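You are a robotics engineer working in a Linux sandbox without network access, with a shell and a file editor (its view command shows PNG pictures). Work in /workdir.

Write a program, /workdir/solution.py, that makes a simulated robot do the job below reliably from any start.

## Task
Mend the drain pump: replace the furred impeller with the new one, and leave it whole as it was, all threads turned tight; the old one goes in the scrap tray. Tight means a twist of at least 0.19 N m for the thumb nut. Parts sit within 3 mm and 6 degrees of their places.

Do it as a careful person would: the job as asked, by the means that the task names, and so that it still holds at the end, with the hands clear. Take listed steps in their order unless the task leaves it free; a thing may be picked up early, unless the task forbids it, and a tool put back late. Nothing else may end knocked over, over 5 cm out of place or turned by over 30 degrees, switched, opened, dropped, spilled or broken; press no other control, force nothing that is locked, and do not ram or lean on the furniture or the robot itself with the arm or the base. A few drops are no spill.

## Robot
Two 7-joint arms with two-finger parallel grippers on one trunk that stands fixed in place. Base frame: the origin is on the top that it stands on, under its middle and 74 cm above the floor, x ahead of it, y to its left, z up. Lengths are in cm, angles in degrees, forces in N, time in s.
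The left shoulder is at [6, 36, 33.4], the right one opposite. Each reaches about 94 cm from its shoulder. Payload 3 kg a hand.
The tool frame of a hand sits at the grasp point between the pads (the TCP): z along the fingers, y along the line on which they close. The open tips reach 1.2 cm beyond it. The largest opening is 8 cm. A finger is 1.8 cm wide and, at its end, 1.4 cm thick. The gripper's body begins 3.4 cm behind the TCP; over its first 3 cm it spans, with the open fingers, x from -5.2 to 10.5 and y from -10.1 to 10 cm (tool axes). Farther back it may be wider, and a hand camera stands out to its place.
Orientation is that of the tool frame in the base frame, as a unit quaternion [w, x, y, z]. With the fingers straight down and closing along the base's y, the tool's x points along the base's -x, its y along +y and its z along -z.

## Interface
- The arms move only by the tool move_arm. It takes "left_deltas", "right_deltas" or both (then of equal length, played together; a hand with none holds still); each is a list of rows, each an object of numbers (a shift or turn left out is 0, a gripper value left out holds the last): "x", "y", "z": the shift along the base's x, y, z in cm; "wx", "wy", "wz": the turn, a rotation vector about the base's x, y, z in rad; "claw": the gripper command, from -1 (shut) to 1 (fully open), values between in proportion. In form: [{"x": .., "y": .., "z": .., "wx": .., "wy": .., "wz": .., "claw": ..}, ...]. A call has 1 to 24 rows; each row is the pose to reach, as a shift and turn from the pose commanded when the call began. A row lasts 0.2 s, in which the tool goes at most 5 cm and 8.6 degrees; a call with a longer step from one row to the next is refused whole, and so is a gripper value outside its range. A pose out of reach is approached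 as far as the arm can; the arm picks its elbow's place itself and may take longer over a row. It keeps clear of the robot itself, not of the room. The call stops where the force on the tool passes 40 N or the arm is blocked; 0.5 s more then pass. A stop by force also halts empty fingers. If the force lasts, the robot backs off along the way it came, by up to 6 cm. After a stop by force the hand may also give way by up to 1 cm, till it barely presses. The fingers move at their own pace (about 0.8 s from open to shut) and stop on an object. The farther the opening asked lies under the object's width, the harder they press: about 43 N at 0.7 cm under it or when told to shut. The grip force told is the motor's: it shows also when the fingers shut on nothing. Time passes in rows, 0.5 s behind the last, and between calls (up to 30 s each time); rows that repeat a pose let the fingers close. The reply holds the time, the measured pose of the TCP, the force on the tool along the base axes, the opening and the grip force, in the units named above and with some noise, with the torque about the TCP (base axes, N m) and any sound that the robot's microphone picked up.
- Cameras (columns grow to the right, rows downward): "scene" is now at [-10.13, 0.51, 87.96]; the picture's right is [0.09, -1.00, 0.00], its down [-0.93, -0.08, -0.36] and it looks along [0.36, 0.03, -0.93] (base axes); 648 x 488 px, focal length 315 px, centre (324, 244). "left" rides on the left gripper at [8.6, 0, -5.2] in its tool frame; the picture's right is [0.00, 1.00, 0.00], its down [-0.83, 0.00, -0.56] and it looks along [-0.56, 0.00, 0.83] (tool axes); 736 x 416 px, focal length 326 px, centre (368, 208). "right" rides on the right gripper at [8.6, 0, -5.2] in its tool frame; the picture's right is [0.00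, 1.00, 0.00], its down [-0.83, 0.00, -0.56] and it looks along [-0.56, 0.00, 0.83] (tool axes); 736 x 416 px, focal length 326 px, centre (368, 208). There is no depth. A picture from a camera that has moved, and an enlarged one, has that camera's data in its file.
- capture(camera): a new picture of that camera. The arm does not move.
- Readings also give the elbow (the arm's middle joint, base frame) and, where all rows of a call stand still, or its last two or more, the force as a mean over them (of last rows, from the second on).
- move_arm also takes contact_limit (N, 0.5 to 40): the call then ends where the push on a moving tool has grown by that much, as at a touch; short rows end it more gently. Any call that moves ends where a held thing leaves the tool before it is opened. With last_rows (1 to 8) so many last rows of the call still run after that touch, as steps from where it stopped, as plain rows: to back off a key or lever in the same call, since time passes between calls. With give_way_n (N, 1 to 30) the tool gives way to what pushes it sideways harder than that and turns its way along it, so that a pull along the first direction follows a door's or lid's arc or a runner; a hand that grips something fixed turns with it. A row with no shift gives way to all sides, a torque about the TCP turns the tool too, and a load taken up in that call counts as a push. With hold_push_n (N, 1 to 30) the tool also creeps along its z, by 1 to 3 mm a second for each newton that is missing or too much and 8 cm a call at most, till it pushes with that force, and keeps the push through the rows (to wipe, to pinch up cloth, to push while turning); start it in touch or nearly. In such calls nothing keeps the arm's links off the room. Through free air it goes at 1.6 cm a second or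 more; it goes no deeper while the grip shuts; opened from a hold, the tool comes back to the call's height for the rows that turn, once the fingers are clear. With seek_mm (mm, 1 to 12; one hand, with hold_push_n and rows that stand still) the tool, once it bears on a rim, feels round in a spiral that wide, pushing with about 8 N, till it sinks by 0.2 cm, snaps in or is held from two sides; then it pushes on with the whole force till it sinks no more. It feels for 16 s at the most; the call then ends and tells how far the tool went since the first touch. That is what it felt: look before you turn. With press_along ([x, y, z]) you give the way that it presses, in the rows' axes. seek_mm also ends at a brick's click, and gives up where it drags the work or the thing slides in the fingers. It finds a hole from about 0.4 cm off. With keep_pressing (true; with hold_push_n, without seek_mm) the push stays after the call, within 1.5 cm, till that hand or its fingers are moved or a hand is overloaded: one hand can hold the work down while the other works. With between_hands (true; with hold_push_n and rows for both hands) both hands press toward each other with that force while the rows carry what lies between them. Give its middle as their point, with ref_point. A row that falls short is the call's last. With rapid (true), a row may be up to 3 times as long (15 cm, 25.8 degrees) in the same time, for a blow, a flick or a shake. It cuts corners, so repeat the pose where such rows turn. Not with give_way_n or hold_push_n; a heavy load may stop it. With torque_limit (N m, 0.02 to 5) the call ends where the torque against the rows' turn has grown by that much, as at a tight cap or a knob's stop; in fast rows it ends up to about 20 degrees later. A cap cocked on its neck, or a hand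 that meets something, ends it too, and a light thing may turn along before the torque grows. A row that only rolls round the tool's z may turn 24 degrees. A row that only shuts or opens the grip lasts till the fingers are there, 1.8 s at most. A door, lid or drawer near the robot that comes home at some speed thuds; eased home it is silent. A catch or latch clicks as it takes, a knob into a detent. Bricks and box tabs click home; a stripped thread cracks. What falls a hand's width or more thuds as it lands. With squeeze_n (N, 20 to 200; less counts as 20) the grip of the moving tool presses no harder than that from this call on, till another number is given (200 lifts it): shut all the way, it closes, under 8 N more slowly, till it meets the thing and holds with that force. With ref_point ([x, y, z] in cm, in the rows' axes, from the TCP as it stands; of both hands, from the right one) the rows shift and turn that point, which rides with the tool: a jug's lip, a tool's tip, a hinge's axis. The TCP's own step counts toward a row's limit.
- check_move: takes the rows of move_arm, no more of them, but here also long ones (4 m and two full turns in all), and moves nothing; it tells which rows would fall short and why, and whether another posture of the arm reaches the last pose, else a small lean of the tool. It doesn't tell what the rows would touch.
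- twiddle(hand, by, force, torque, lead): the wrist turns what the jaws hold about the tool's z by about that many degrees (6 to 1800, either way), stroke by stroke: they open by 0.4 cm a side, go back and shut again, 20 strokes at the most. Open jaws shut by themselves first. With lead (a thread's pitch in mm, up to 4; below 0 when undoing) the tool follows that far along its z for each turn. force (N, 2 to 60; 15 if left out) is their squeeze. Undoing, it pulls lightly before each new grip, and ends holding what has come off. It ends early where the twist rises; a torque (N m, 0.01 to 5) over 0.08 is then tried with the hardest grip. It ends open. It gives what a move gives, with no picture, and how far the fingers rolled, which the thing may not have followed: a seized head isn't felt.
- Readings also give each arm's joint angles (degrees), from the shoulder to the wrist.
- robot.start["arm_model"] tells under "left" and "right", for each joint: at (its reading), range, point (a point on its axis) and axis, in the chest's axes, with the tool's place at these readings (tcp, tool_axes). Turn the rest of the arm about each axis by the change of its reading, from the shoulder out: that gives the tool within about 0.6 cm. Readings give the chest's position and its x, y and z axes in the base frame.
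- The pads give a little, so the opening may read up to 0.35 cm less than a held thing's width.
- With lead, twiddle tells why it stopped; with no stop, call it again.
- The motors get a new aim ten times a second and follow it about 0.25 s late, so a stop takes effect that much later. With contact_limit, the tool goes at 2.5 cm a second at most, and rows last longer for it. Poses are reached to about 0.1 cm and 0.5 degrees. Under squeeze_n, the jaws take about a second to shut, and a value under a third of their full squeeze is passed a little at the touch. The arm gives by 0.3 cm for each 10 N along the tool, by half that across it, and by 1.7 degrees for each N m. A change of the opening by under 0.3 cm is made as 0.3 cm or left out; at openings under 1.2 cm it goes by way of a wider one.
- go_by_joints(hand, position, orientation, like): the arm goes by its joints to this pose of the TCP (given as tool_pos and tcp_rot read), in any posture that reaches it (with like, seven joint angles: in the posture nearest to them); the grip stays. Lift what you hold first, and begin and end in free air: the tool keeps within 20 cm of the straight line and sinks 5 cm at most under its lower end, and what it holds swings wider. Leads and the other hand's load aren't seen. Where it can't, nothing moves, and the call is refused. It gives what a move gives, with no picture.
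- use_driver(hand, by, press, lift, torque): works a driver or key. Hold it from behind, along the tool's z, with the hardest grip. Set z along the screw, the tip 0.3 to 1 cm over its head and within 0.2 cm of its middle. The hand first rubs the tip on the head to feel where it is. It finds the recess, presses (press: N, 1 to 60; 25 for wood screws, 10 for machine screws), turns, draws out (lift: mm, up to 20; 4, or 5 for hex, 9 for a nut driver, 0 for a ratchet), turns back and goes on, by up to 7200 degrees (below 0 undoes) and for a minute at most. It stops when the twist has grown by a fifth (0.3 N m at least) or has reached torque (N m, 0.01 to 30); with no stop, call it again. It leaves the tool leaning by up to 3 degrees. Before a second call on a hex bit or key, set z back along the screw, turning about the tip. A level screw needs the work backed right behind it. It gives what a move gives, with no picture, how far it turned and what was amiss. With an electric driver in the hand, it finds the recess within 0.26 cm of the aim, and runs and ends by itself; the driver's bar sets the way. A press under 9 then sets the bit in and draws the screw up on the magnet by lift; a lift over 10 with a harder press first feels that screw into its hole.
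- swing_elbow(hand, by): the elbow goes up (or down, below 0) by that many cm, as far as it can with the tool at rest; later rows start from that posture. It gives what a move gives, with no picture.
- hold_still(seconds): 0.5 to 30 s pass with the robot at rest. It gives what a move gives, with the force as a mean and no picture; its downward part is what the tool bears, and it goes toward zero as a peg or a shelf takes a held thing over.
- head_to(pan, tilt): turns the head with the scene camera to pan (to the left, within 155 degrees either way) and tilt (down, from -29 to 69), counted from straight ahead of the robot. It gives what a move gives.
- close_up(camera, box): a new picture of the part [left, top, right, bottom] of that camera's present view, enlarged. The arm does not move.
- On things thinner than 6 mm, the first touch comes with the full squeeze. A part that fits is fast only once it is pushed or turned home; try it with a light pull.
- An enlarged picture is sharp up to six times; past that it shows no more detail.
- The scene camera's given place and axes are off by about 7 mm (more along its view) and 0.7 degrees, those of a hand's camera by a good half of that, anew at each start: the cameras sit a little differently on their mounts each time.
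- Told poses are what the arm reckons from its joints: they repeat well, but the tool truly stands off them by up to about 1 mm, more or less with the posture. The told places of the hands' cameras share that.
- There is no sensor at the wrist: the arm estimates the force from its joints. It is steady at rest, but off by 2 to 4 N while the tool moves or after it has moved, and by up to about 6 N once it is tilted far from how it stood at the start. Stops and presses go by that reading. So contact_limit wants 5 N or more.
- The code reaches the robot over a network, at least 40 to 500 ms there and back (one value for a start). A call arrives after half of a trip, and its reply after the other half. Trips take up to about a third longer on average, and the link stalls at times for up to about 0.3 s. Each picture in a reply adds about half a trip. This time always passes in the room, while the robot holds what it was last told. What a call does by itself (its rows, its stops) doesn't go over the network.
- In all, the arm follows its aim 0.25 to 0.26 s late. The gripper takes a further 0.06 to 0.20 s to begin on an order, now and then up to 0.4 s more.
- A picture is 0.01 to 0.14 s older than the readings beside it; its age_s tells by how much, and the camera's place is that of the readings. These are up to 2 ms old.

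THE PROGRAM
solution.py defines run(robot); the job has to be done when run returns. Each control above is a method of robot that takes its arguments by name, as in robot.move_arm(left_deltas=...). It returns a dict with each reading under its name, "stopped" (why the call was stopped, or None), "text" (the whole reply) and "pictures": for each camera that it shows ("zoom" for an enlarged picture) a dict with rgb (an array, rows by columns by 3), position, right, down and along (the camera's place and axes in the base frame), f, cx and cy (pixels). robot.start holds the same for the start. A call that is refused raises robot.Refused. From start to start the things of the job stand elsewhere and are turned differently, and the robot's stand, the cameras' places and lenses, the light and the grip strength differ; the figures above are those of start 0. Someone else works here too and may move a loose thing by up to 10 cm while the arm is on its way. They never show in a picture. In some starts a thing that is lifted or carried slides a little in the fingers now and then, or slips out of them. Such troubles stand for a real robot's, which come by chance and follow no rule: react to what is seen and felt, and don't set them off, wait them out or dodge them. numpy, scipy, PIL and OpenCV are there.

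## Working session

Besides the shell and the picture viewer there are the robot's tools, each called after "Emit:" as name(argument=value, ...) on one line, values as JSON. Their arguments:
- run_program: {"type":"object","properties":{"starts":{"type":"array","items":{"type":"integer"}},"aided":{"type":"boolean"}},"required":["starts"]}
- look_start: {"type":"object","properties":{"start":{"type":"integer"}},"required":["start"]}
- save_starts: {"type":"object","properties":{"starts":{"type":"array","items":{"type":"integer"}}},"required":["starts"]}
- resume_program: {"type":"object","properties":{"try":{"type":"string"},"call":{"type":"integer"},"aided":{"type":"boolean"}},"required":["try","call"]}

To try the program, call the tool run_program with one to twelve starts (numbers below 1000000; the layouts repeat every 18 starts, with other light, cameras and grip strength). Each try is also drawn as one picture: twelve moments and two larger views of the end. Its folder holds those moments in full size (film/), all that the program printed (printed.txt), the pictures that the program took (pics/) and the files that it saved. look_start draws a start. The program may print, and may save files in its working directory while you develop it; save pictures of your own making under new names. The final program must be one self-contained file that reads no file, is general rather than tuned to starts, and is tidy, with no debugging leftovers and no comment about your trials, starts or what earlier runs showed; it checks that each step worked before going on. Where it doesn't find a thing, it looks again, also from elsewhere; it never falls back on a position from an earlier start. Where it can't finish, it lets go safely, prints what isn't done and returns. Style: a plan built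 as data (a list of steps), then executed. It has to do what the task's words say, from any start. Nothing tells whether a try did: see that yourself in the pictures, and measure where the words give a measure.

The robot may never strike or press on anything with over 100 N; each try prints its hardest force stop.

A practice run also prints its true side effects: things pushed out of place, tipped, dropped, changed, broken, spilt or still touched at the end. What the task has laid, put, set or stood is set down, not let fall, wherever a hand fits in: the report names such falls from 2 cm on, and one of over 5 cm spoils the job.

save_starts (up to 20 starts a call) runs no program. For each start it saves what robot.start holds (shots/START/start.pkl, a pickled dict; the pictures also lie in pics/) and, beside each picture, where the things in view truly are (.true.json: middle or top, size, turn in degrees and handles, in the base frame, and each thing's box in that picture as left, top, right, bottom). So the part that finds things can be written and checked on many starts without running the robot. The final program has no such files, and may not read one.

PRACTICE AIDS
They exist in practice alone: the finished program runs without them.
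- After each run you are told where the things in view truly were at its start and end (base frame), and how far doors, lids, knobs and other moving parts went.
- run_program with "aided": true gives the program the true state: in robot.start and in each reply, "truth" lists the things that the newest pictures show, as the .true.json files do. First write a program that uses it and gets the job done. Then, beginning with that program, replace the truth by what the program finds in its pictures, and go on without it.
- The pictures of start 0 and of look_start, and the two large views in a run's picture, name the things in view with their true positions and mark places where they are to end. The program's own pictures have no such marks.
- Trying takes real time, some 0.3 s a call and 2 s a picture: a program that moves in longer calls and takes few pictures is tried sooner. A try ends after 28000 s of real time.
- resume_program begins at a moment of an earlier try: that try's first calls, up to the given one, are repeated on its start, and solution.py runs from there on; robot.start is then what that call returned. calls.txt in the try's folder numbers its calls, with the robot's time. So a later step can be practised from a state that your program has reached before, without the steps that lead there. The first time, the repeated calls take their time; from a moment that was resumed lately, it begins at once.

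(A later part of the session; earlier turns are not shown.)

```bash
cd /workdir && cat my/p/e_bench.py
```

```text
# ---------------------------------------------------------------- the bench: what stands where, and where an arm can go

HOVER, CEILING = 6.0, 46.0
BACK_OF_BENCH = [Block((45, 150), (-200, 200), (0, 150))]


class Bench:
    def __init__(self, robot):
        self.arms = [Arm(robot, side) for side in ("left", "right")]
        self.pump, self.tray, self.leaflet = make_pump(), make_tray(), make_leaflet()
        self.parts = [make_nut("left nut", STUD_Y), make_nut("right nut", -STUD_Y), make_plate(), make_housing(),
                      make_impeller("furred impeller", "tan"), make_impeller("new impeller", "blue")]
        self.things = {thing.name: thing for thing in (self.pump, self.tray, self.leaflet, *self.parts)}
        self.worker, self.overviews = None, []

    def bodies(self, *skip):
        """The bodies of all that has been found, without these things and what they carry."""
        return [(TRUNK, np.eye(4))] + [thing.body for thing in self.things.values()
                                       if thing.offset is not None and thing not in skip and thing.carrier not in skip]

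    def carried_by(self, carrier):
        return [part for part in self.parts if part.carrier is carrier]

    # ---- going places

    def effort(self, arm, tools, opening, skip=(), margin=0.2):
        """How awkward each tool pose is for an arm: infinite where it is out of reach or too near to something."""
        balls, radii, span = arm.posture(tools, opening)
        swing = np.abs(arm.angles(tools)[0] - arm.easy_yaw(tools[:, :3, 3]))
        cost = (32 - span).clip(0) ** 2 / 10 + (span - 62).clip(0) ** 2 / 8 + (swing / 100) ** 2
        cost[(span < 20) | (span > 70.5) | (swing > WRIST_SWING) | ((balls[..., 2] - radii)[:, 2:].min(1) < 0.4)] = np.inf
        for refused in arm.refused:
            length, angle = apart(tools, refused)
            cost += np.where((length < 1.5) & (angle < 10), np.inf, 10 * np.exp(-length / 4 - angle / 25))
        open_ = np.isfinite(cost)
        trunk, *things = self.bodies(*skip)
        own = (distance([trunk], balls[open_]) - radii).min(1, initial=FAR)
        room = (distance(things + [(BACK_OF_BENCH, self.pump.T)], balls[open_]) - radii).min(1, initial=FAR)
        cost[open_] += np.where(np.minimum(own, room) < margin, np.inf, (8 - own).clip(0) ** 2 / 6 + (3.5 - room).clip(0) ** 2)
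        return cost

    def effort_to_work(self, arm, tools, part, carrier):
        """The effort of coming down on each tool pose to take or leave a part there; on the pump, only upright."""
        cost = lean_of(tools) / 5
        if carrier is self.pump:
            cost[lean_of(tools) > 4] = np.inf
        skip = (part, self.pump) if carrier is self.pump else (part,)
        for rise, weight in ((0, 1), (HOVER / 2, 0.1), (HOVER, 0.1)):
            open_ = np.isfinite(cost)
            if open_.any():
                cost[open_] += weight * self.effort(arm, raised(tools[open_], rise), part.opening, skip)
        return cost

    def way(self, arm, goal, opening):
        """The lowest clear way from where the tool is to a pose in free air, or None."""
        start, load = arm.aim, self.carried_by(arm)
        for floor in np.arange(min(start[2, 3], goal[2, 3]), CEILING + 3, 3):
            first, last = (raised(T, max(0, min(floor, CEILING) - T[2, 3])) for T in (start, goal))
            for swing in (False, True):
                across = arm.crossing(first, last, swing)
                tools = np.array(across)
                if not np.isfinite(self.effort(arm, tools, opening, load, margin=1.2)).all():
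                    continue
                if any(distance(self.bodies(part), np.array([apply(T @ part.offset, part.hull) for T in across])).min() < 1.8
                       for part in load):
                    continue
                poses = stretch(start, first) + across + stretch(last, goal)
                if arm.can_follow(poses):
                    return poses
        return None

    def travel(self, arm, goal, opening=None):
        """Go to a pose in free air; an empty hand opens as asked on the way."""
        poses = self.way(arm, goal, opening or arm.width)
        if poses is None:
            arm.refused.append(goal)
            raise Trouble(f"the {arm.side} arm has no clear way")
        arm.move(poses, opening)

    def easiest(self, arm, tools, cost, rise=0.0):
        """The index of the cheapest tool pose that the robot agrees to come down on from rise above, or None."""
        cost = cost.copy()
        for _ in range(40):
            best = cost.argmin()
            if not np.isfinite(cost[best]):
                return None
            over = raised(tools[best], rise)
            high = max(arm.aim[2, 3], over[2, 3], 25)
            first, last = (raised(T, high - T[2, 3]) for T in (arm.aim, over))
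            if arm.can_follow(stretch(over, tools[best], 2), arm.crossing(first, last, swing=True) + [over]):
                return best
            arm.refused.append(tools[best])
            length, angle = apart(tools, tools[best])
            cost += np.where((length < 1.5) & (angle < 10), np.inf, 10 * np.exp(-length / 4 - angle / 25))
        return None

    def overview_pose(self, arm, turn):
        return pose((30, 20 * arm.sign, CEILING), pointing_down(-turn * arm.sign, 18))

    def park(self, arm):
        """Swing an arm out to its own side, or else back to where it overlooked the bench."""
        aside = arm.shoulder * (1, 1, 0) + (0, 40 * arm.sign, 40)
        for goal in (pose(aside, pointing_down(arm.easy_yaw(aside))), self.overview_pose(arm, 90)):
            poses = self.way(arm, goal, arm.width)
            if poses:
                arm.move(poses)
                return
        raise Trouble(f"the {arm.side} arm can't get out of the way")

    def put_to_work(self, arm):
        if arm is not self.worker:
            self.park(next(other for other in self.arms if other is not arm))
            self.worker = arm
        if not arm.calibrated:
            self.calibrate(arm)

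    # ---- looking

    def view_of(self, arm, point, away, wish):
        """A picture with this point in its middle, taken from so far away and as near to the wished yaw as is easy."""
        turns = [(yaw, pitch) for yaw in range(0, 360, 15) for pitch in (0, 15, 30)]
        tools = np.array([pose(point, pointing_down(*turn)) @ pose(-apply(CAMERA_MOUNT, (0, 0, away))) for turn in turns])
        yaws, pitches = np.array(turns).T
        cost = self.effort(arm, tools, 8, margin=2) + np.abs(wrapped(yaws - wish)) / 6 + pitches / 10
        cost += 20 * np.array([hidden(self.bodies()[:1], (T @ CAMERA_MOUNT)[:3, 3], np.array([point]))[0] for T in tools])
        best = self.easiest(arm, tools, np.where(tools[:, 2, 3] > CEILING, np.inf, cost))
        if best is None:
            return None
        self.travel(arm, tools[best], 8)
        return arm.look()

    def survey(self):
        """Find the leaflet, the pump, the tray and the new impeller from above; look from more sides while one is missing."""
        wanted = {self.leaflet: 1.5, self.pump: 1.0, self.tray: 1.5, self.things["new impeller"]: 0.7}
        arms = sorted(self.arms, key=lambda arm: arm.sign * arm.T[1, 3])
        for arm in arms:
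            inward = pose((30, 20 * arm.sign, max(arm.T[2, 3], 35)), arm.T[:3, :3])
            arm.move(stretch(arm.aim, inward), 8)
        for turns in ((45, 135, 90), (180, -45, 0)):
            for arm, turn in itertools.product(arms, turns):
                arm.move(arm.crossing(arm.aim, self.overview_pose(arm, turn)))
                self.overviews.append(arm.look())
            for thing in wanted:
                thing.offset = None
            for thing, step in wanted.items():
                T, score = sweep(thing, self.overviews, self.bodies(), (40, 0, 0), 54, step)
                if score > 0.8:
                    thing.stand(T)
            if all(thing.offset is not None for thing in wanted):
                break
        for thing in wanted:
            if thing.offset is None and thing is not self.leaflet:
                raise Trouble(f"the {thing.name} is nowhere to be seen")
        if self.pump.T[:2, 0] @ self.pump.T[:2, 3] < 0:
            self.pump.stand(self.pump.T @ upright(yaw=180))
        for part in self.parts[:-1]:
            part.stand(self.pump.T @ part.seats[0], self.pump)

    def calibrate(self, arm):
        """Learn how the arm's camera sits on the hand, and where the pump is, from its finger pads and three views."""
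        pump, easy = self.pump, arm.easy_yaw(self.pump.T[:3, 3])
        middle = apply(pump.T, (0, 0, 8))
        views = [self.view_of(arm, middle, away, easy + turn) for away, turn in ((30, 0), (21, -75), (21, 75))]
        views = [view for view in views if view]
        if len(views) < 2:
            raise Trouble(f"the {arm.side} hand can't look at the pump")

        def pad_terms(fix):
            return [(view, pad_edges(arm.width), lambda x, view=view: (view.told @ fix @ nudge(x[:6]), view.tool), [])
                    for view in views]

        def pump_terms(fix, T):
            pieces = [(pump.shapes, np.eye(4))] + [(part.shapes, part.offset) for part in self.carried_by(pump)]
            return [(view, shapes, lambda x, view=view, offset=offset: (view.told @ fix @ nudge(x[:6]), T @ upright(*x[6:]) @ offset),
                     [(other, T @ place) for other, place in pieces if other is not shapes] + self.bodies(pump))
                    for view in views for shapes, offset in pieces]

        x, _ = best_fit(pad_terms(np.eye(4)), (0.3, 0.3, 0.5, 0.01, 0.01, 0.01), 40, 0.9)
        fix = nudge(x)
        for view in views:
            view.cam = view.told @ fix
        rough, _ = sweep(pump, views, self.bodies(pump), pump.T[:3, 3] * (1, 1, 0), 3, 0.5)
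        spread = (0.1, 0.1, 0.15, 0.5, 0.5, 0.5, 0.3, 0.3, 0.08, 1.5)
        fits = [(*best_fit(pad_terms(fix) + pump_terms(fix, T), spread, 4, 0.7), T) for T in (rough, rough @ upright(yaw=180))]
        x, support, T = max(fits, key=lambda found: found[1])
        if support < SEEN:
            raise Trouble(f"the {arm.side} camera's pictures don't match the pump")
        arm.fix, arm.calibrated = fix @ nudge(x[:6]), True
        pump.stand(T @ upright(*x[6:]))

    def refresh_pump(self, view):
        others = self.bodies(self.pump) + [part.body for part in self.carried_by(self.pump)]
        T, support = fit_body(view, *self.pump.body, others, (0.08, 0.08, 0.005, 0.01, 0.01, 0.1))
        if support > SEEN:
            self.pump.stand(T)

    def fit_part(self, view, part, start):
        """The pose near start at which a picture shows a standing part, and the share of its outline found."""
        across, along = part.play if part.carrier is self.pump else (0.2, 0.01)
        return fit_body(view, part.shapes, start, self.bodies(part), (across, across, along, 0.1, 0.1, 4), tries=6)

    def see_on_pump(self, view, part):
        """Whether the picture shows the part on the pump, about where it is believed to be; notes its exact pose."""
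        self.refresh_pump(view)
        T, support = self.fit_part(view, part, part.T)
        if support > SEEN:
            part.stand(T, self.pump)
        return support > SEEN

    def see_loose(self, view, thing, reach=14):
        """Whether the picture shows a loose thing within reach of where it was last; notes its pose."""
        last = thing.T
        cover = self.bodies(thing, thing.carrier or thing)
        T, score = sweep(thing, [view], cover, last[:3, 3], reach, 0.3 if thing in self.parts else 0.8)
        if score < 0.35:
            return False
        if thing in self.parts:
            yaws = range(0, thing.symmetry, 15) if thing.symmetry < 90 else [0]
            T, support = max((self.fit_part(view, thing, T @ upright(yaw=yaw)) for yaw in yaws), key=lambda found: found[1])
            if support < SEEN:
                return False
        thing.stand(upright(*T[:3, 3], yaw_of(last) + wrapped(yaw_of(T) - yaw_of(last), thing.symmetry)), thing.carrier)
        return True

    def search(self, thing):
        """Look for a loose thing from several sides, first at its last place and then around it."""
        arm, last = self.worker, thing.T[:3, 3] * (1, 1, 0)
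        looks = [(last, 30, 0), (last, 40, 110), (last, 40, -110)] + [(place, 40, 0) for place in circle(22, 0, 6, last)]
        for place, away, turn in looks:
            view = self.view_of(arm, place, away, arm.easy_yaw(place) + turn)
            if view and self.see_loose(view, thing, reach=40):
                return
        raise Trouble(f"the {thing.name} can't be found")

    def bareness(self, views, places, radius):
        """For each place, the share of the bench within this radius that the pictures show bare; below 0 if they show something."""
        points = (places[:, None] + np.vstack([circle(radius, 0, 16), circle(radius / 2, 0, 8), [(0, 0, 0)]])).reshape(-1, 3)
        grey, seen = np.zeros(len(points)), np.zeros(len(points))
        for view in views:
            shown = view.shows(points, self.bodies())
            u, v = view.project(points[shown]).astype(int).T
            grey[shown] += view.likeness("grey")[v, u] > 0.2
            seen += shown
        grey, seen = grey.reshape(len(places), -1), seen.reshape(len(places), -1)
        return np.where((2 * grey < seen).sum(1) > 1, -1, (seen > 0).mean(1))

    def free_spots(self, part):
        """Poses on the bare bench around the pump at which the part could stand apart from all else: places by yaws."""
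        offsets = np.arange(-36, 37, 3)
        places = self.pump.T[:3, 3] * (1, 1, 0) + lattice(offsets, offsets, [0])
        places = places[self.bareness(self.overviews, places, part.radius + 3) > 0.5]
        spots = np.array([upright(*place, yaw) for place in places for yaw in range(0, 360, 30)]).reshape(-1, 12, 4, 4)
        footprint = np.unique(np.c_[part.hull[:, :2].round(), np.ones((len(part.hull), 2))], axis=0)
        room = distance(self.bodies(part), np.einsum("...ij,mj->...mi", spots[..., :3, :], footprint)).min(2)
        return spots, room
```

```bash
cd /workdir && cat my/p/f_job.py; cat my/t_log.py; cat my/make.py my/ed.py my/show.py
```

```text
# ---------------------------------------------------------------- handling the parts

SHUT, FULL_SQUEEZE, NUT_SQUEEZE = 0.0, 200, 40
BEARING_TWIST, TIGHT_TWIST, PRESS_HOME, PRESS_FIT = 0.22, 0.24, 30, 1.0
MOST_TURNING = 2 * 360 * THREAD_LENGTH / THREAD_PITCH


class Job(Bench):
    """The steps of the job. Each can be taken up again at whatever point it was broken off."""

    def in_hand(self, part):
        return part.carrier in self.arms

    def check_jaws(self, part):
        if abs(self.worker.width - part.width) > 0.3:
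            raise Trouble(f"the jaws don't hold the {part.name}")

    def check_hold(self, view, part):
        """Make sure that the part is still in the hand, and note how it sits there and whether it has slid."""
        self.check_jaws(part)
        across = unit(np.cross((0, 1, 0), apply(part.offset, part.hull.mean(0)) - CAMERA_MOUNT[:3, 3]))

        def shifted(x):
            return nudge(np.r_[x[0] * across + (0, x[1], 0), x[2:]]) @ part.offset
        x, support = fit([(view, part.shapes, lambda x: (view.cam, view.tool @ shifted(x)), [])], (0.05, 0.03, 0.2, 0.5, 0.5))
        if support > 0.65 and abs(x[0]) < 0.06 and abs(x[3]) < 1.5:
            part.offset = shifted(x)
            return
        part.slid = True
        term = (view, part.shapes, lambda x: (view.cam, view.tool @ nudge(x) @ part.offset), [])
        x, support = best_fit([term], (0.25, 0.03, 0.7, 0.5, 8, 2), 100, 0.85)
        if support > SEEN:
            part.offset = nudge(x) @ part.offset

    # ---- taking

    def choose(self, part, goals=None, carrier=None, wish=None):
        """The grasp with which to take a part so that it can be left at one of the goals, or None; puts the arm to work."""
        tools, costs = part.T @ part.grasps, {}
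        for arm in self.arms:
            cost = self.effort_to_work(arm, tools, part, part.carrier) + 25 * (arm is not self.worker)
            if wish is not None:
                cost += np.abs(arm.angles(tools)[0] - wish) / 3
            open_ = np.isfinite(cost)
            if goals is not None and open_.any():
                there = (goals[:, None] @ part.grasps[open_]).reshape(-1, 4, 4)
                cost[open_] += self.effort_to_work(arm, there, part, carrier).reshape(len(goals), -1).min(0)
            costs[arm] = cost
        for arm in sorted(self.arms, key=lambda arm: costs[arm].min()):
            if np.isfinite(costs[arm]).any():
                self.put_to_work(arm)
                best = self.easiest(arm, tools, costs[arm], HOVER)
                if best is not None:
                    return part.grasps[best]
        return None if goals is None else self.choose(part)

    def seize(self, part, goals=None, carrier=None, wish=None):
        """Close a hand on the part where it truly is, if possible in a way that serves the goals."""
        for _ in range(6):
            grasp = self.choose(part, goals, carrier, wish)
            if grasp is None:
                raise Trouble(f"no hand can get at the {part.name}")
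            arm = self.worker
            self.travel(arm, raised(part.T @ grasp, HOVER), part.opening)
            if part.carrier is self.pump:
                if not self.see_on_pump(arm.look(), part):
                    raise Trouble(f"the {part.name} isn't seen on the pump")
            elif not self.see_loose(arm.look(), part):
                self.search(part)
                continue
            if is_near(raised(part.T @ grasp, HOVER), arm.aim, 0.7, 6):
                break
        else:
            raise Trouble(f"the {part.name} isn't where it was seen")
        if arm.come_down(part.T @ grasp):
            raise Trouble(f"the fingers touched something on the way down to the {part.name}")
        T, support = self.fit_part(arm.look(), part, part.T)
        if support < SEEN or not is_near(T, part.T, 0.25, 6):
            raise Trouble(f"the {part.name} isn't between the fingers")
        part.stand(T, part.carrier)
        arm.jaws(SHUT, squeeze_n=FULL_SQUEEZE)
        self.check_jaws(part)

    def lift(self, part):
        """Lift the part that the jaws have closed on, which has centred it between them."""
        arm = self.worker
        held, clear = inverse(arm.aim) @ part.T, raised(arm.aim, HOVER)
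        held[1, 3] = 0
        if arm.feel_to(raised(arm.aim, 2.5), limit=part.pull):
            raise Trouble(f"the {part.name} doesn't come free")
        part.carrier, part.offset, part.slid = arm, held, False
        arm.move(stretch(arm.aim, clear, 1.5))
        self.check_jaws(part)

    def pick_up(self, part, goals=None, carrier=None):
        if not self.in_hand(part):
            self.seize(part, goals, carrier)
            self.lift(part)

    # ---- leaving

    def bring_over(self, part, places, carrier, extra=0.0):
        """Hold the part over the easiest of these poses on a carrier (None: the bench), having looked at both.
        Gives the tool pose at which it would be there, or None if this grip can't take it to any."""
        arm, extra = self.worker, extra + np.zeros(len(places))

        def tools():
            return (carrier.T if carrier else np.eye(4)) @ places @ inverse(part.offset)

        for _ in range(6):
            if part.slid and carrier is self.pump:
                return None
            cost, open_ = extra.copy(), np.isfinite(extra)
            cost[open_] += self.effort_to_work(arm, tools()[open_], part, carrier)
            best = self.easiest(arm, tools(), cost, HOVER)
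            if best is None:
                return None
            self.travel(arm, raised(tools()[best], HOVER))
            view = arm.look()
            self.check_hold(view, part)
            if carrier is self.pump:
                self.refresh_pump(view)
                ready = not part.slid
            elif carrier is self.tray:
                ready = self.see_loose(view, self.tray)
                if not ready:
                    self.search(self.tray)
            else:
                ready = self.bareness([view], places[[best], :3, 3], part.radius + 1)[0] >= 0
                if not ready:
                    extra[apart(places, places[best])[0] < 2 * part.radius + 1] = np.inf
            if ready and is_near(raised(tools()[best], HOVER), arm.aim, 1.0 if carrier else 2.5, 6):
                return tools()[best]
        raise Trouble(f"the {part.name} can't be brought over its place")

    def lower(self, part, tool, early=0.0):
        """Lower the held part till it touches, which should be with the tool at this pose or so much higher."""
        arm = self.worker
        arm.come_down(tool, (1.0 if part.slid else 0.45) - early, limit=6)
        self.check_jaws(part)
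        if arm.T[2, 3] - tool[2, 3] > early + (1.5 if part.slid else 0.25):
            raise Trouble(f"the {part.name} catches on the way down")

    def let_go(self, part, T, carrier):
        """Open the jaws, rise, and make sure that the part stays at this pose."""
        arm = self.worker
        part.stand(T, carrier)
        arm.jaws(part.opening)
        arm.move(stretch(arm.aim, raised(arm.aim, HOVER), 1.5))
        if carrier is self.pump:
            if not (self.see_on_pump(arm.look(), part) and is_near(part.seats, part.offset, 0.22, 4).any()):
                raise Trouble(f"the {part.name} doesn't sit in its place")
        elif not self.see_loose(arm.look(), part, reach=2):
            raise Trouble(f"the {part.name} isn't seen where it was left")

    def put(self, part, tool, carrier):
        self.lower(part, tool)
        self.let_go(part, tool @ part.offset, carrier)

    def set_aside(self, part, goals=None, carrier=None):
        """Leave the held part on the bench near the pump, where a hand that can take it on to the goals reaches it."""
        spots, room = self.free_spots(part)
        cost = np.where(room < 3, np.inf, apart(spots, self.pump.T)[0] / 4 + (6 - room).clip(0))
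        if goals is not None:
            there = (goals[:, None] @ part.grasps).reshape(-1, 4, 4)
            onward = {arm: self.effort_to_work(arm, there, part, carrier) for arm in self.arms}
            arm = min(onward, key=lambda arm: onward[arm].min() + 10 * (arm is not self.worker))
            again = spots.reshape(-1, 4, 4) @ part.grasps[onward[arm].argmin() % len(part.grasps)]
            cost += self.effort_to_work(arm, again, part, None).reshape(cost.shape).min(1, keepdims=True)
        tool = self.bring_over(part, spots.reshape(-1, 4, 4), None, cost.ravel())
        if tool is None:
            raise Trouble(f"there is no room to put the {part.name} down")
        self.put(part, tool, None)

    def carry(self, part, places, carrier, wish=None):
        """Bring the part over one of these poses on a carrier, changing the grip on the bench if need be."""
        for _ in range(5):
            self.pick_up(part, carrier.T @ places, carrier)
            yaws = self.worker.angles(carrier.T @ places @ inverse(part.offset))[0]
            tool = self.bring_over(part, places, carrier, 0 if wish is None else np.abs(yaws - wish) / 3)
            if tool is not None:
                return tool
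            self.set_aside(part, carrier.T @ places, carrier)
        raise Trouble(f"no grip takes the {part.name} to the {carrier.name}")

    # ---- turning nuts

    def nut_height(self, nut):
        """The TCP's height for a nut that is right down."""
        return self.pump.T[2, 3] + NUT_SEAT + nut.grip

    def free_swing(self, nut):
        """The longest run of yaws through which the working hand has room to turn on a nut's stud."""
        arm, place = self.worker, apply(self.pump.T @ nut.seats[0], (0, 0, nut.grip))
        yaws = arm.easy_yaw(place) + np.arange(-150, 151, 5)
        tools = np.array([pose(place, pointing_down(yaw)) for yaw in yaws])
        free = np.isfinite(self.effort(arm, tools, nut.opening, (nut, self.pump), margin=1.0))
        runs = [list(run) for is_free, run in itertools.groupby(range(len(yaws)), free.__getitem__) if is_free]
        if not runs:
            raise Trouble(f"the hand has no room to turn the {nut.name}")
        longest = max(runs, key=len)
        return yaws[longest[0]], yaws[longest[-1]]

    def stroke_ends(self, nut):
        """The free swing, shortened to what the robot can follow from the tool's present yaw."""
        arm, ends = self.worker, []
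        for end in self.free_swing(nut):
            poses = rolling(arm.aim, end - arm.yaw, step=13)
            reached = arm.first_short(poses)
            ends.append(end if reached == len(poses) else arm.yaw + (end - arm.yaw) * max(0, reached - 1) / len(poses))
        if ends[1] - ends[0] < 30:
            arm.refused.append(arm.aim)
            raise Trouble(f"the hand has no room to turn the {nut.name}")
        return ends

    def turn_nut(self, nut, to_yaw, **options):
        """One stroke, with the hand following the thread. Gives True where a limit among the options ended it."""
        arm, lowest = self.worker, self.nut_height(nut)
        height = arm.aim[2, 3] + THREAD_PITCH * (to_yaw - arm.yaw) / 360
        rise = np.clip(height, lowest - 0.05, lowest + THREAD_LENGTH) - arm.aim[2, 3]
        stopped = arm.move(rolling(arm.aim, to_yaw - arm.yaw, rise), **options)
        nut.offset = raised(nut.seats[0], max(0, arm.aim[2, 3] - lowest))
        return stopped

    def regrip(self, nut, at_yaw, squeeze):
        arm = self.worker
        arm.jaws(nut.opening)
        arm.move(rolling(arm.aim, at_yaw - arm.yaw))
        arm.jaws(SHUT, squeeze_n=squeeze)
        self.check_jaws(nut)

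    def is_threaded(self):
        """Try the nut in the jaws with a light pull."""
        arm = self.worker
        before, height = arm.aim, arm.T[2, 3]
        arm.move([raised(before, 0.3)] * 2)
        gone = arm.T[2, 3] - height
        arm.move([before])
        return gone < 0.15

    def holds_twist(self, nut):
        """Turn the nut in the jaws on a little, and measure the twist by what goes when they open."""
        arm = self.worker
        poses = rolling(arm.aim, -30, step=5)
        arm.move(poses + poses[-1:] * 2)
        twist = arm.twist
        arm.move(poses[-1:] * 3, nut.opening)
        return twist - arm.twist > TIGHT_TWIST

    def screw_down(self, nut):
        """Turn the nut in the jaws down its stud till it is tight."""
        arm, (low, high) = self.worker, self.stroke_ends(nut)
        turned, caught = 0, False
        while turned < MOST_TURNING:
            turned += arm.yaw - low
            if not caught:
                arm.move([raised(arm.aim, -0.12)], squeeze_n=NUT_SQUEEZE)
            bears = self.turn_nut(nut, low, torque_limit=BEARING_TWIST)
            if not caught and turned > 120:
                caught = self.is_threaded()
            self.regrip(nut, high, NUT_SQUEEZE)
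            if bears:
                if self.holds_twist(nut):
                    return
                self.regrip(nut, high, NUT_SQUEEZE)
            if not caught and turned > 900:
                break
        raise Trouble(f"the {nut.name} doesn't come tight")

    # ---- the steps

    def get_ready(self):
        if not self.carried_by(self.pump):
            self.survey()
        tools = self.pump.T @ np.array([pose((0, 0, NUT_SEAT), pointing_down(yaw)) for yaw in range(0, 360, 15)])
        self.put_to_work(min(self.arms, key=lambda arm: self.effort(arm, tools, 4, [self.pump]).clip(0, 30).mean()))

    def unscrew(self, nut):
        if nut.carrier is self.pump:
            self.seize(nut, wish=np.mean(self.free_swing(nut)))
            arm, (low, high) = self.worker, self.stroke_ends(nut)
            for _ in range(math.ceil(MOST_TURNING / (high - low))):
                self.turn_nut(nut, high)
                if nut.offset[2, 3] > NUT_SEAT + THREAD_LENGTH - THREAD_PITCH and not self.is_threaded():
                    break
                self.regrip(nut, low, FULL_SQUEEZE)
            else:
                raise Trouble(f"the {nut.name} doesn't come off")
            self.lift(nut)
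        if self.in_hand(nut):
            self.set_aside(nut)

    def take_off(self, part):
        if part.carrier is self.pump:
            self.pick_up(part)
        if self.in_hand(part):
            self.set_aside(part)

    def look_at(self, thing):
        self.search(thing)

    def scrap(self, part):
        places = itertools.product((-2.4, 0, 2.4), (-0.9, 0, 0.9), [TRAY_FLOOR], range(0, 360, 30))
        self.put(part, self.carry(part, np.array([upright(*place) for place in places]), self.tray), self.tray)

    def press_on(self, part):
        tool = self.carry(part, part.seats, self.pump)
        arm, goal = self.worker, tool @ part.offset
        self.lower(part, tool, early=PRESS_FIT)
        arm.move([arm.aim] * 12, hold_push_n=PRESS_HOME)
        goal = raised(goal, max(0, arm.T[2, 3] - tool[2, 3]))
        arm.move([raised(arm.aim, 0.03 * PRESS_HOME)] * 2)
        self.let_go(part, goal, self.pump)

    def seat(self, part):
        self.put(part, self.carry(part, part.seats, self.pump), self.pump)

    def screw_on(self, nut):
        wish = np.mean(self.free_swing(nut))
        if nut.carrier is self.pump:
            self.seize(nut, wish=wish)
        else:
            self.lower(nut, self.carry(nut, nut.seats, self.pump, wish), early=THREAD_LENGTH)
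            nut.carrier, nut.offset = self.pump, raised(nut.seats[0], THREAD_LENGTH)
        self.screw_down(nut)
        self.let_go(nut, self.pump.T @ nut.seats[0], self.pump)

    def stand_clear(self):
        self.park(self.worker)

    # ---- when something goes wrong

    def recover(self):
        """Note a part that has left the hand, let go of what isn't being carried, and rise clear."""
        arm = self.worker
        if arm is None:
            return
        for part in self.carried_by(arm):
            if arm.width < part.width - 0.3:
                part.stand(upright(*part.T[:2, 3]))
        if not self.carried_by(arm):
            arm.jaws(min(8, max(arm.width + 0.6, 3)))
        arm.feel_to(raised(arm.aim, np.clip(20 - arm.aim[2, 3], 0.5, HOVER)), limit=15)

    def give_up(self):
        """Put down what the hand holds, if need be right where it is, and move away."""
        arm = self.worker
        if arm is None:
            return
        with contextlib.suppress(Trouble):
            for part in self.carried_by(arm):
                self.set_aside(part)
        with contextlib.suppress(Trouble):
            for part in self.carried_by(arm):
                arm.feel_to(raised(arm.aim, -part.T[2, 3]))
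                self.let_go(part, part.T, None)
        with contextlib.suppress(Trouble):
            self.stand_clear()


# ---------------------------------------------------------------- the plan

PLAN = [
    (Job.get_ready,),
    (Job.unscrew, "left nut"),
    (Job.unscrew, "right nut"),
    (Job.take_off, "clamp plate"),
    (Job.take_off, "pump housing"),
    (Job.look_at, "scrap tray"),
    (Job.scrap, "furred impeller"),
    (Job.look_at, "new impeller"),
    (Job.press_on, "new impeller"),
    (Job.seat, "pump housing"),
    (Job.seat, "clamp plate"),
    (Job.screw_on, "left nut"),
    (Job.screw_on, "right nut"),
    (Job.stand_clear,),
]
ATTEMPTS = 5


def title(step):
    return " ".join([step[0].__name__.replace("_", " "), *step[1:]])


def attempt(job, step):
    """Do one step, taking it up again after trouble; gives whether it is done."""
    action, *names = step
    for _ in range(ATTEMPTS):
        try:
            action(job, *(job.things[name] for name in names))
            return True
        except Trouble as trouble:
            print(f"{title(step)}: {trouble}")
            with contextlib.suppress(Trouble):
                job.recover()
    return False


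def run(robot):
    job = Job(robot)
    for done, step in enumerate(PLAN):
        if not attempt(job, step):
            job.give_up()
            print("Not done:", ", ".join(map(title, PLAN[done:])))
            return
    print("The pump is mended.")
# ---- development hooks
import time as _time, pickle as _pickle
_LOG=open('log.txt','w'); _N=[0,0.0]; _JOB=[]
def _log(*a): print(f'[{_N[0]} {_N[1]:.0f}s]',*a,file=_LOG,flush=True)
def _p(T): return 'None' if T is None else f'({T[0,3]:.2f} {T[1,3]:.2f} {T[2,3]:.2f} y{yaw_of(T):.1f} l{float(lean_of(T)):.1f})'
class _Robot:
    def __init__(s,r): s._r=r; s.start=r.start; s.Refused=r.Refused
    def __getattr__(s,n):
        f=getattr(s._r,n)
        def g(**k):
            o=f(**k); _N[0]+=1; _N[1]=o.get('time',_N[1])
            if n=='move_arm':
                h='left' if 'left_deltas' in k else 'right'; rows=k[h+'_deltas']; opt={a:b for a,b in k.items() if 'deltas' not in a}
                extra=[l for l in o['text'].split('\n') if not l.startswith(('left_','right_','time','chest','head','stop','right joints','left joints'))]
                _log('  mv',h[0],len(rows),opt or '',o[h+'_tool_pos'],'F',o.get(h+'_mean force',o[h+'_contact_force']),'Tz',o[h+'_ft_torque'][2],'w',o[h+'_width'],'g',o[h+'_gripper_force'],'j',[round(o[h+'_joint angles'][i]) for i in (0,1,2,6)],'e',round(o[h+'_elbow'][2]),(o['stopped'] or '')[11:110],extra or '')
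            elif n=='check_move' and 'short' in o['text']: _log('  ck',o['text'][:200].replace('\n',' '))
            elif n=='capture':
                _log('  pic')
                if 'truth' in o and _JOB and _JOB[0].worker:
                    t=o['truth']; t=t['things'] if isinstance(t,dict) else t; a=_JOB[0].worker
                    for x in t:
                        if 'centre' in x and x['name'][:4] in ('thum','clam','pump','new ','furr') and np.linalg.norm(x['centre']-a.T[:3,3])<12 and 'box' not in x['name']: _log('     true',x['name'],x['centre'],'in tool',apply(inverse(a.T),x['centre']).round(2),x['yaw'],x['tilt'])
            return o
        return g
def _wrap(owner,name,show):
    f=getattr(owner,name) if not isinstance(owner,dict) else owner[name]
    def g(*a,**k):
        t=_time.process_time(); r=f(*a,**k); _log(name,show(r,*a),f'cpu{_time.process_time()-t:.1f}'); return r
    g.__name__=name
    if isinstance(owner,dict): owner[name]=g
    else: setattr(owner,name,g)
_wrap(globals(),'sweep',lambda r,t,*a:f'{t.name} {_p(r[0])} {r[1]:.2f}')
_wrap(globals(),'best_fit',lambda r,*a:f'{np.round(r[0],2).tolist()} {r[1]:.2f}')
for _n in ('see_on_pump','see_loose'): _wrap(Bench,_n,lambda r,s,v,t,*a:f'{t.name} {r} {_p(t.T)}')
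_wrap(Bench,'refresh_pump',lambda r,s,*a:_p(s.pump.T))
_wrap(Bench,'calibrate',lambda r,s,a:f'{a.side} {_p(s.pump.T)} {a.fix[:3,3].round(3)} {Rotation.from_matrix(a.fix[:3,:3]).as_rotvec(degrees=True).round(3)}')
_wrap(Job,'check_hold',lambda r,s,v,p:f'{p.name} slid={p.slid} {_p(p.offset)}')
_wrap(Job,'choose',lambda r,s,p,*a:f'{p.name} {r is not None and (s.worker.side,np.round(s.worker.angles(p.T@r)))}')
_wrap(Job,'stroke_ends',lambda r,*a:np.round(r))
_look0=Arm.look
def _look(s):
    v=_look0(s)
    if _JOB: _pickle.dump(dict(fix=s.fix,width=s.width,things={n:(t.T,getattr(t.carrier,'name',getattr(t.carrier,'side',None))) for n,t in _JOB[0].things.items() if t.offset is not None}),open(f'st{_N[0]:03d}.pkl','wb'))
    return v
Arm.look=_look
_init0=Job.__init__
def _init(s,r): _init0(s,r); _JOB.append(s)
Job.__init__=_init
_rec0=Job.recover
def _rec(s):
    import sys; _log('!!!! TROUBLE',sys.exc_info()[1]); _rec0(s)
Job.recover=_rec
def _step(f):
    def g(job,*a): _log('====',f.__name__,*[t.name for t in a]); return f(job,*a)
    g.__name__=f.__name__; return g
PLAN[:]=[(_step(f),*n) for f,*n in PLAN]
_run0=run
def run(robot): _run0(_Robot(robot))
_fit0=fit
def fit(terms,spread,*a,**k):
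    r=_fit0(terms,spread,*a,**k)
    if len(spread)==5: _log('hold fit',np.round(r[0],2).tolist(),round(r[1],2))
    return r
"""make.py [tail files]: joins my/p/*.py into my/sol.py, and with the tails into solution.py"""
import glob,sys
core=''.join(open(f).read() for f in sorted(glob.glob('/workdir/my/p/*.py')))
open('/workdir/my/sol.py','w').write(core)
open('/workdir/solution.py','w').write(core+''.join('\n'+open(f).read() for f in sys.argv[1:]))
print(core.count('\n'),'lines')
def sub(f,a,b):
    f='/workdir/my/p/'+dict(G='a_geometry',T='b_things',V='c_vision',A='d_arm',B='e_bench',J='f_job')[f]+'.py'
    s=open(f).read(); assert s.count(a)==1,(f,s.count(a),a); open(f,'w').write(s.replace(a,b))
def between(f,a,b,new):
    f='/workdir/my/p/'+dict(G='a_geometry',T='b_things',V='c_vision',A='d_arm',B='e_bench',J='f_job')[f]+'.py'
    s=open(f).read(); assert s.count(a)==1,(f,s.count(a),a); i=s.index(a); j=s.index(b,i) if b else len(s); open(f,'w').write(s[:i]+new+s[j:])
"""show.py run cols call[:bodies] ...: pictures of a try with the beliefs (before the picture was used) drawn in"""
from off import *
import os
def state(run,call):
    st=pickle.load(open(f'runs/{run}/st{call:03d}.pkl','rb')); sts=sorted(int(os.path.basename(x)[2:-4]) for x in glob.glob(f'runs/{run}/st*.pkl')); fs=sorted((x for x in glob.glob(f'runs/{run}/pics/*.png') if '/000_' not in x),key=lambda x:int(os.path.basename(x).split('_')[0])); f=fs[sts.index(call)-len(sts)]
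    p=pic(f); v=View(p,st['fix'],finger_shapes(st['width']))
    things={t.name:t for t in (make_pump(),make_tray(),make_leaflet(),make_nut('left nut',4.6),make_nut('right nut',-4.6),make_plate(),make_housing(),make_impeller('furred impeller','tan'),make_impeller('new impeller','blue'))}
    for n,(T,c) in st['things'].items(): things[n].offset=T; things[n].on=c
    return v,p['rgb'],{n:t for n,t in things.items() if t.offset is not None},st
if __name__=='__main__':
    ims=[]
    for c in sys.argv[3:]:
        v,rgb,th,_=state(sys.argv[1],int(c)); sc=float(os.environ.get('SC',1))
        im=draw(v,[] if os.environ.get('RAW') else [t.body for t in th.values()],sc=sc,rgb=rgb,gain=float(os.environ.get('GAIN',1.2))); cv2.putText(im,c,(5,20),0,.7,(255,255,0),2); ims.append(im)
    grid(ims,int(sys.argv[2]))
```

```bash
cd /workdir && python3 my/make.py my/t_log.py
```

```text
1344 lines
```

Emit:
run_program(starts=[1], aided=true)

```text
start 1: the program crashed; ended at 335 s after 201 calls; force stops 0; side effects: none; picture: runs/024_start1/film.png
truly, at the start (base frame, cm): new impeller middle [19.0, 18.6, 1.3], turned -126.0 degrees; pump housing middle [24.4, 2.0, 9.9], turned -90.0 degrees; clamp plate middle [26.0, 2.0, 11.6], turned -90.0 degrees; thumb nut middle [26.0, 6.6, 11.8], turned -90.0 degrees; thumb nut middle [26.0, -2.6, 11.8], turned -90.0 degrees; scrap tray top [36.2, 20.7, 0.4], turned -129.0 degrees; drain pump leaflet middle [58.0, 2.8, 13.3], turned -97.0 degrees
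truly, at the end (base frame, cm): new impeller middle [19.0, 18.6, 1.3], turned -126.0 degrees; pump housing middle [41.7, 6.4, 2.9], turned 150.0 degrees; clamp plate middle [44.0, -28.0, 0.9], turned -150.0 degrees; thumb nut middle [34.9, -13.0, 0.7], turned -142.0 degrees; thumb nut middle [38.1, -4.1, 0.7], turned -117.0 degrees; furred impeller middle [36.4, 20.1, 1.7], turned -103.0 degrees; scrap tray top [36.2, 20.7, 0.4], turned -129.0 degrees; scrap tray middle [36.2, 20.7, 1.5], turned -129.0 degrees; drain pump leaflet middle [58.0, 2.8, 13.3], turned -97.0 degrees
Traceback (most recent call last):
  File "solution.py", line 1403, in run
    def run(robot): _run0(_Robot(robot))
                    ~~~~~^^^^^^^^^^^^^^^
  File "solution.py", line 1340, in run
    if not attempt(job, step):
           ~~~~~~~^^^^^^^^^^^
  File "solution.py", line 1328, in attempt
    action(job, *(job.things[name] for name in names))
    ~~~~~~^^^^^^^^^^^^^^^^^^^^^^^^^^^^^^^^^^^^^^^^^^^^
  File "solution.py", line 1399, in g
    def g(job,*a): _log('====',f.__name__,*[t.name for t in a]); return f(job,*a)
                                                                        ~^^^^^^^^
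  File "solution.py", line 1237, in look_at
    self.search(thing)
    ~~~~~~~~~~~^^^^^^^
  File "solution.py", line 911, in search
    if view and self.see_loose(view, thing, reach=40):
                ~~~~~~~~~~~~~~^^^^^^^^^^^^^^^^^^^^^^^
  File "solution.py", line 1373, in g
    t=_time.process_time(); r=f(*a,**k); _log(name,show(r,*a),f'cpu{_time.process_time()-t:.1f}'); return r
                              ~^^^^^^^^
  File "solution.py", line 894, in see_loose
    T, score = sweep(thing, [view], cover, last[:3, 3], reach, 0.3 if thing in self.parts else 0.8)
               ~~~~~^^^^^^^^^^^^^^^^^^^^^^^^^^^^^^^^^^^^^^^^^^^^^^^^^^^^^^^^^^^^^^^^^^^^^^^^^^^^^^^
  File "solution.py", line 1373, in g
    t=_time.process_time(); r=f(*a,**k); _log(name,show(r,*a),f'cpu{_time.process_time()-t:.1f}'); return r
                              ~^^^^^^^^
  File "solution.py", line 447, in sweep
    place, yaw, _ = best_of(np.array(middle, float), reach, step, np.arange(0, thing.symmetry, max(turn, 4)))
                    ~~~~~~~^^^^^^^^^^^^^^^^^^^^^^^^^^^^^^^^^^^^^^^^^^^^^^^^^^^^^^^^^^^^^^^^^^^^^^^^^^^^^^^^^^
  File "solution.py", line 441, in best_of
    scores[k] += cv2.remap(match, uv.astype(np.float32), None, cv2.INTER_LINEAR).sum(1) / count
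                 ~~~~~~~~~^^^^^^^^^^^^^^^^^^^^^^^^^^^^^^^^^^^^^^^^^^^^^^^^^^^^^^
cv2.error: OpenCV(4.12.0) /io/opencv/modules/imgproc/src/imgwarp.cpp:1713: error: (-215:Assertion failed) dst.cols < SHRT_MAX && dst.rows < SHRT_MAX && src.cols < SHRT_MAX && src.rows < SHRT_MAX in function 'remap'
```

```bash
cd /workdir && cut -c1-230 runs/024_start1/log.txt | grep -v "mv r 1 \|mv l 1 " | head -330 | cut -c1-200 | awk 'NR<=75'
```

```text
[0 0s] ==== get_ready
[1 2s]   mv r 9  [29.99, -20.04, 39.66] F [1.8, -0.6, -1.6] Tz 0.04 w 7.99 g 0.0 j [26, -51, 6, 29] e 60  
[2 5s]   mv l 12  [29.92, 19.99, 38.63] F [1.4, 0.0, -1.0] Tz 0.1 w 7.99 g 0.1 j [8, -54, 20, 17] e 58  
[3 7s]   mv r 7  [29.98, -19.99, 45.97] F [0.3, -0.5, -1.5] Tz -0.09 w 7.99 g 0.2 j [39, -37, -2, -8] e 64  
[4 7s]   pic
[5 10s]   mv r 12  [30.01, -19.99, 45.97] F [-0.8, -0.2, -1.1] Tz 0.02 w 7.99 g 0.1 j [62, -52, -10, -79] e 59  
[6 10s]   pic
[7 13s]   mv r 6  [30.07, -19.99, 45.96] F [-0.6, 1.5, -0.8] Tz 0.03 w 7.99 g 0.1 j [49, -41, -4, -44] e 63  
[8 13s]   pic
[9 15s]   mv l 7  [30.01, 19.99, 46.04] F [0.6, -0.4, -2.8] Tz -0.07 w 7.99 g 0.1 j [18, -38, 13, -18] e 63  
[10 15s]   pic
[11 18s]   mv l 12  [29.94, 20.07, 45.97] F [0.3, 0.8, -1.2] Tz 0.03 w 7.99 g 0.0 j [44, -51, 1, -89] e 60  
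[12 18s]   pic
[13 20s]   mv l 6  [29.97, 20.03, 45.93] F [0.9, -0.3, -1.1] Tz 0.05 w 7.99 g 0.0 j [31, -42, 9, -53] e 62  
[14 20s]   pic
[14 20s] sweep leaflet (58.38 1.88 0.00 y-98.0 l0.0) 3.86 cpu4.7
[14 20s] sweep pump (25.88 1.88 0.00 y-1.0 l0.0) 4.90 cpu8.6
[14 20s] sweep scrap tray (36.62 20.44 0.00 y50.4 l0.0) 4.58 cpu1.6
[14 20s] sweep new impeller (18.73 18.36 0.00 y14.1 l0.0) 5.99 cpu1.5
[16 41s]   mv l 23  [5.78, 76.01, 39.98] F [1.3, 0.2, -1.3] Tz 0.03 w 7.99 g 0.1 j [-18, -56, -52, -8] e 55  
[19 44s]   mv r 10  [27.95, -6.14, 27.6] F [0.9, -2.7, 0.3] Tz 0.01 w 7.99 g 0.0 j [61, -28, -7, -48] e 65  
[20 44s]   pic
[23 47s]   mv r 12  [23.18, 0.33, 20.22] F [-1.6, -1.8, -0.5] Tz 0.06 w 7.99 g 0.0 j [52, -13, 13, 31] e 66  
[24 47s]   pic
[24 47s]      true pump housing [24.4, 2.0, 9.9] in tool [-1.93  0.8  10.32] -90.0 0
[24 47s]      true clamp plate [26.0, 2.0, 11.6] in tool [-3.31  0.    8.61] -90.0 0
[24 47s]      true thumb nut [26.0, 6.6, 11.8] in tool [-5.61  3.98  8.41] -90.0 0
[24 47s]      true thumb nut [26.0, -2.6, 11.8] in tool [-1.   -3.97  8.4 ] -90.0 0
[27 52s]   mv r 21  [29.06, 1.87, 20.14] F [-2.4, -1.1, -0.1] Tz 0.05 w 7.99 g 0.1 j [60, -6, -2, -122] e 66  
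[28 52s]   pic
[28 52s]      true pump housing [24.4, 2.0, 9.9] in tool [-4.6  -0.12 10.27] -90.0 0
[28 52s]      true clamp plate [26.0, 2.0, 11.6] in tool [-3.01 -0.12  8.56] -90.0 0
[28 52s]      true thumb nut [26.0, 6.6, 11.8] in tool [-3.   -4.72  8.37] -90.0 0
[28 52s]      true thumb nut [26.0, -2.6, 11.8] in tool [-3.02  4.48  8.35] -90.0 0
[28 52s] best_fit [0.05, 0.15, 0.63, -0.0, -0.0, -0.0] 0.99 cpu0.1
[28 52s] sweep pump (26.25 1.62 0.00 y1.0 l0.0) 2.22 cpu0.7
[28 52s] best_fit [0.08, -0.03, 0.01, -0.18, -0.37, 0.17, -0.25, 0.4, -0.0, -1.17] 0.88 cpu0.4
[28 52s] best_fit [0.08, -0.03, 0.01, -0.19, -0.37, 0.16, 0.25, -0.4, 0.0, -1.18] 0.73 cpu0.5
[28 52s] calibrate right (26.00 2.02 -0.00 y-0.2 l0.0) [0.133 0.121 0.647] [-0.175 -0.37   0.168] cpu1.9
[28 52s] ==== unscrew left nut
[29 52s] choose left nut ('right', array([105.,  -0.,   0.])) cpu0.0
[31 58s]   mv r 12  [25.94, 6.66, 18.64] F [1.4, -2.1, 2.0] Tz -0.06 w 3.03 g 0.0 j [60, 0, 5, -40] e 65  
[32 58s]   pic
[32 58s]      true pump housing [24.4, 2.0, 9.9] in tool [4.1  2.69 8.74] -90.0 0
[32 58s]      true clamp plate [26.0, 2.0, 11.6] in tool [4.52 1.14 7.04] -90.0 0
[32 58s]      true thumb nut [26.0, 6.6, 11.8] in tool [ 0.07 -0.04  6.84] -90.0 0
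[32 58s]      true thumb nut [26.0, -2.6, 11.8] in tool [8.96 2.33 6.84] -90.0 0
[32 58s]      true furred impeller [26.0, 2.0, 9.0] in tool [4.52 1.14 9.64] -90.0 0
[32 58s] best_fit [-0.03, 0.01, -0.0, -0.0, 0.0, 0.01] 0.96 cpu0.0
[32 58s] refresh_pump (25.97 2.04 -0.00 y-0.2 l0.0) cpu0.0
[32 58s] best_fit [0.01, 0.0, -0.03, -0.01, 0.01, 0.01] 0.98 cpu0.0
[32 58s] see_on_pump left nut True (25.99 6.64 11.06 y-0.2 l0.0) cpu0.1
[33 61s]   mv r 10 {'contact_limit': 8.0} [26.02, 6.56, 15.18] F [0.7, -0.5, 2.1] Tz 0.03 w 3.03 g 0.0 j [59, 5, 5, -40] e 64  
[34 63s]   mv r 8 {'contact_limit': 8.0} [26.03, 6.7, 12.61] F [0.8, 0.9, 1.5] Tz 0.0 w 3.03 g 0.1 j [66, 9, -1, -40] e 63  
[35 63s]   pic
[35 63s]      true pump housing [24.4, 2.0, 9.9] in tool [4.14 2.76 2.71] -90.0 0
[35 63s]      true clamp plate [26.0, 2.0, 11.6] in tool [4.54 1.21 1.01] -90.0 0
[35 63s]      true thumb nut [26.0, 6.6, 11.8] in tool [0.09 0.05 0.81] -90.0 0
[35 63s]      true thumb nut [26.0, -2.6, 11.8] in tool [8.99 2.36 0.81] -90.0 0
[35 63s]      true furred impeller [26.0, 2.0, 9.0] in tool [4.54 1.21 3.61] -90.0 0
[35 63s] best_fit [0.0, -0.0, 0.03, -0.02, -0.0, -0.0] 0.94 cpu0.0
[38 64s] stroke_ends [-40. 260.] cpu0.0
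[39 66s]   mv r 7  [26.01, 6.54, 12.63] F [-0.8, -4.3, 1.0] Tz -0.06 w 2.41 g 41.3 j [49, 9, 15, -192] e 63  
[41 71s]   mv r 14  [26.01, 6.72, 12.71] F [-0.5, -1.7, -1.9] Tz 0.08 w 2.99 g 0.1 j [79, 9, -14, 102] e 63  
[43 75s]   mv r 14  [26.01, 6.67, 12.75] F [0.7, -2.4, -1.5] Tz 0.07 w 2.41 g 40.8 j [47, 9, 17, -192] e 63  
[45 80s]   mv r 14  [26.03, 6.71, 12.68] F [-1.4, -0.2, 0.4] Tz 0.04 w 2.99 g 0.0 j [82, 9, -16, 101] e 63  
[47 85s]   mv r 14  [26.02, 6.65, 12.75] F [0.8, 1.1, 0.7] Tz -0.03 w 2.41 g 40.9 j [46, 9, 18, -191] e 63  
[49 90s]   mv r 14  [25.97, 6.73, 12.79] F [1.8, -0.2, 1.3] Tz 0.01 w 2.99 g 0.0 j [80, 9, -14, 102] e 63  
[51 95s]   mv r 14  [26.03, 6.7, 12.84] F [4.0, 1.4, -1.3] Tz -0.07 w 2.41 g 40.5 j [48, 9, 16, -192] e 63  
[53 99s]   mv r 14  [25.99, 6.68, 12.84] F [0.0, 0.1, -1.4] Tz -0.1 w 2.99 g 0.1 j [81, 9, -15, 102] e 63  
[55 104s]   mv r 14  [26.03, 6.65, 12.9] F [2.5, -4.8, 0.3] Tz -0.03 w 2.41 g 41.0 j [46, 9, 18, -192] e 63  
[57 108s]   mv r 14  [25.96, 6.73, 12.91] F [1.0, -0.5, 2.0] Tz -0.02 w 2.99 g 0.1 j [78, 9, -13, 103] e 63  
[59 113s]   mv r 14  [26.06, 6.74, 13.07] F [2.9, 1.4, 0.4] Tz 0.09 w 2.41 g 41.3 j [49, 8, 15, -192] e 63  
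[61 117s]   mv r 14  [26.05, 6.73, 13.04] F [0.7, 0.1, -0.4] Tz 0.03 w 2.99 g 0.0 j [82, 9, -16, 102] e 64  
[63 122s]   mv r 14  [26.03, 6.66, 13.12] F [2.5, -3.5, 1.0] Tz -0.01 w 2.41 g 41.1 j [47, 8, 17, -192] e 64  
```

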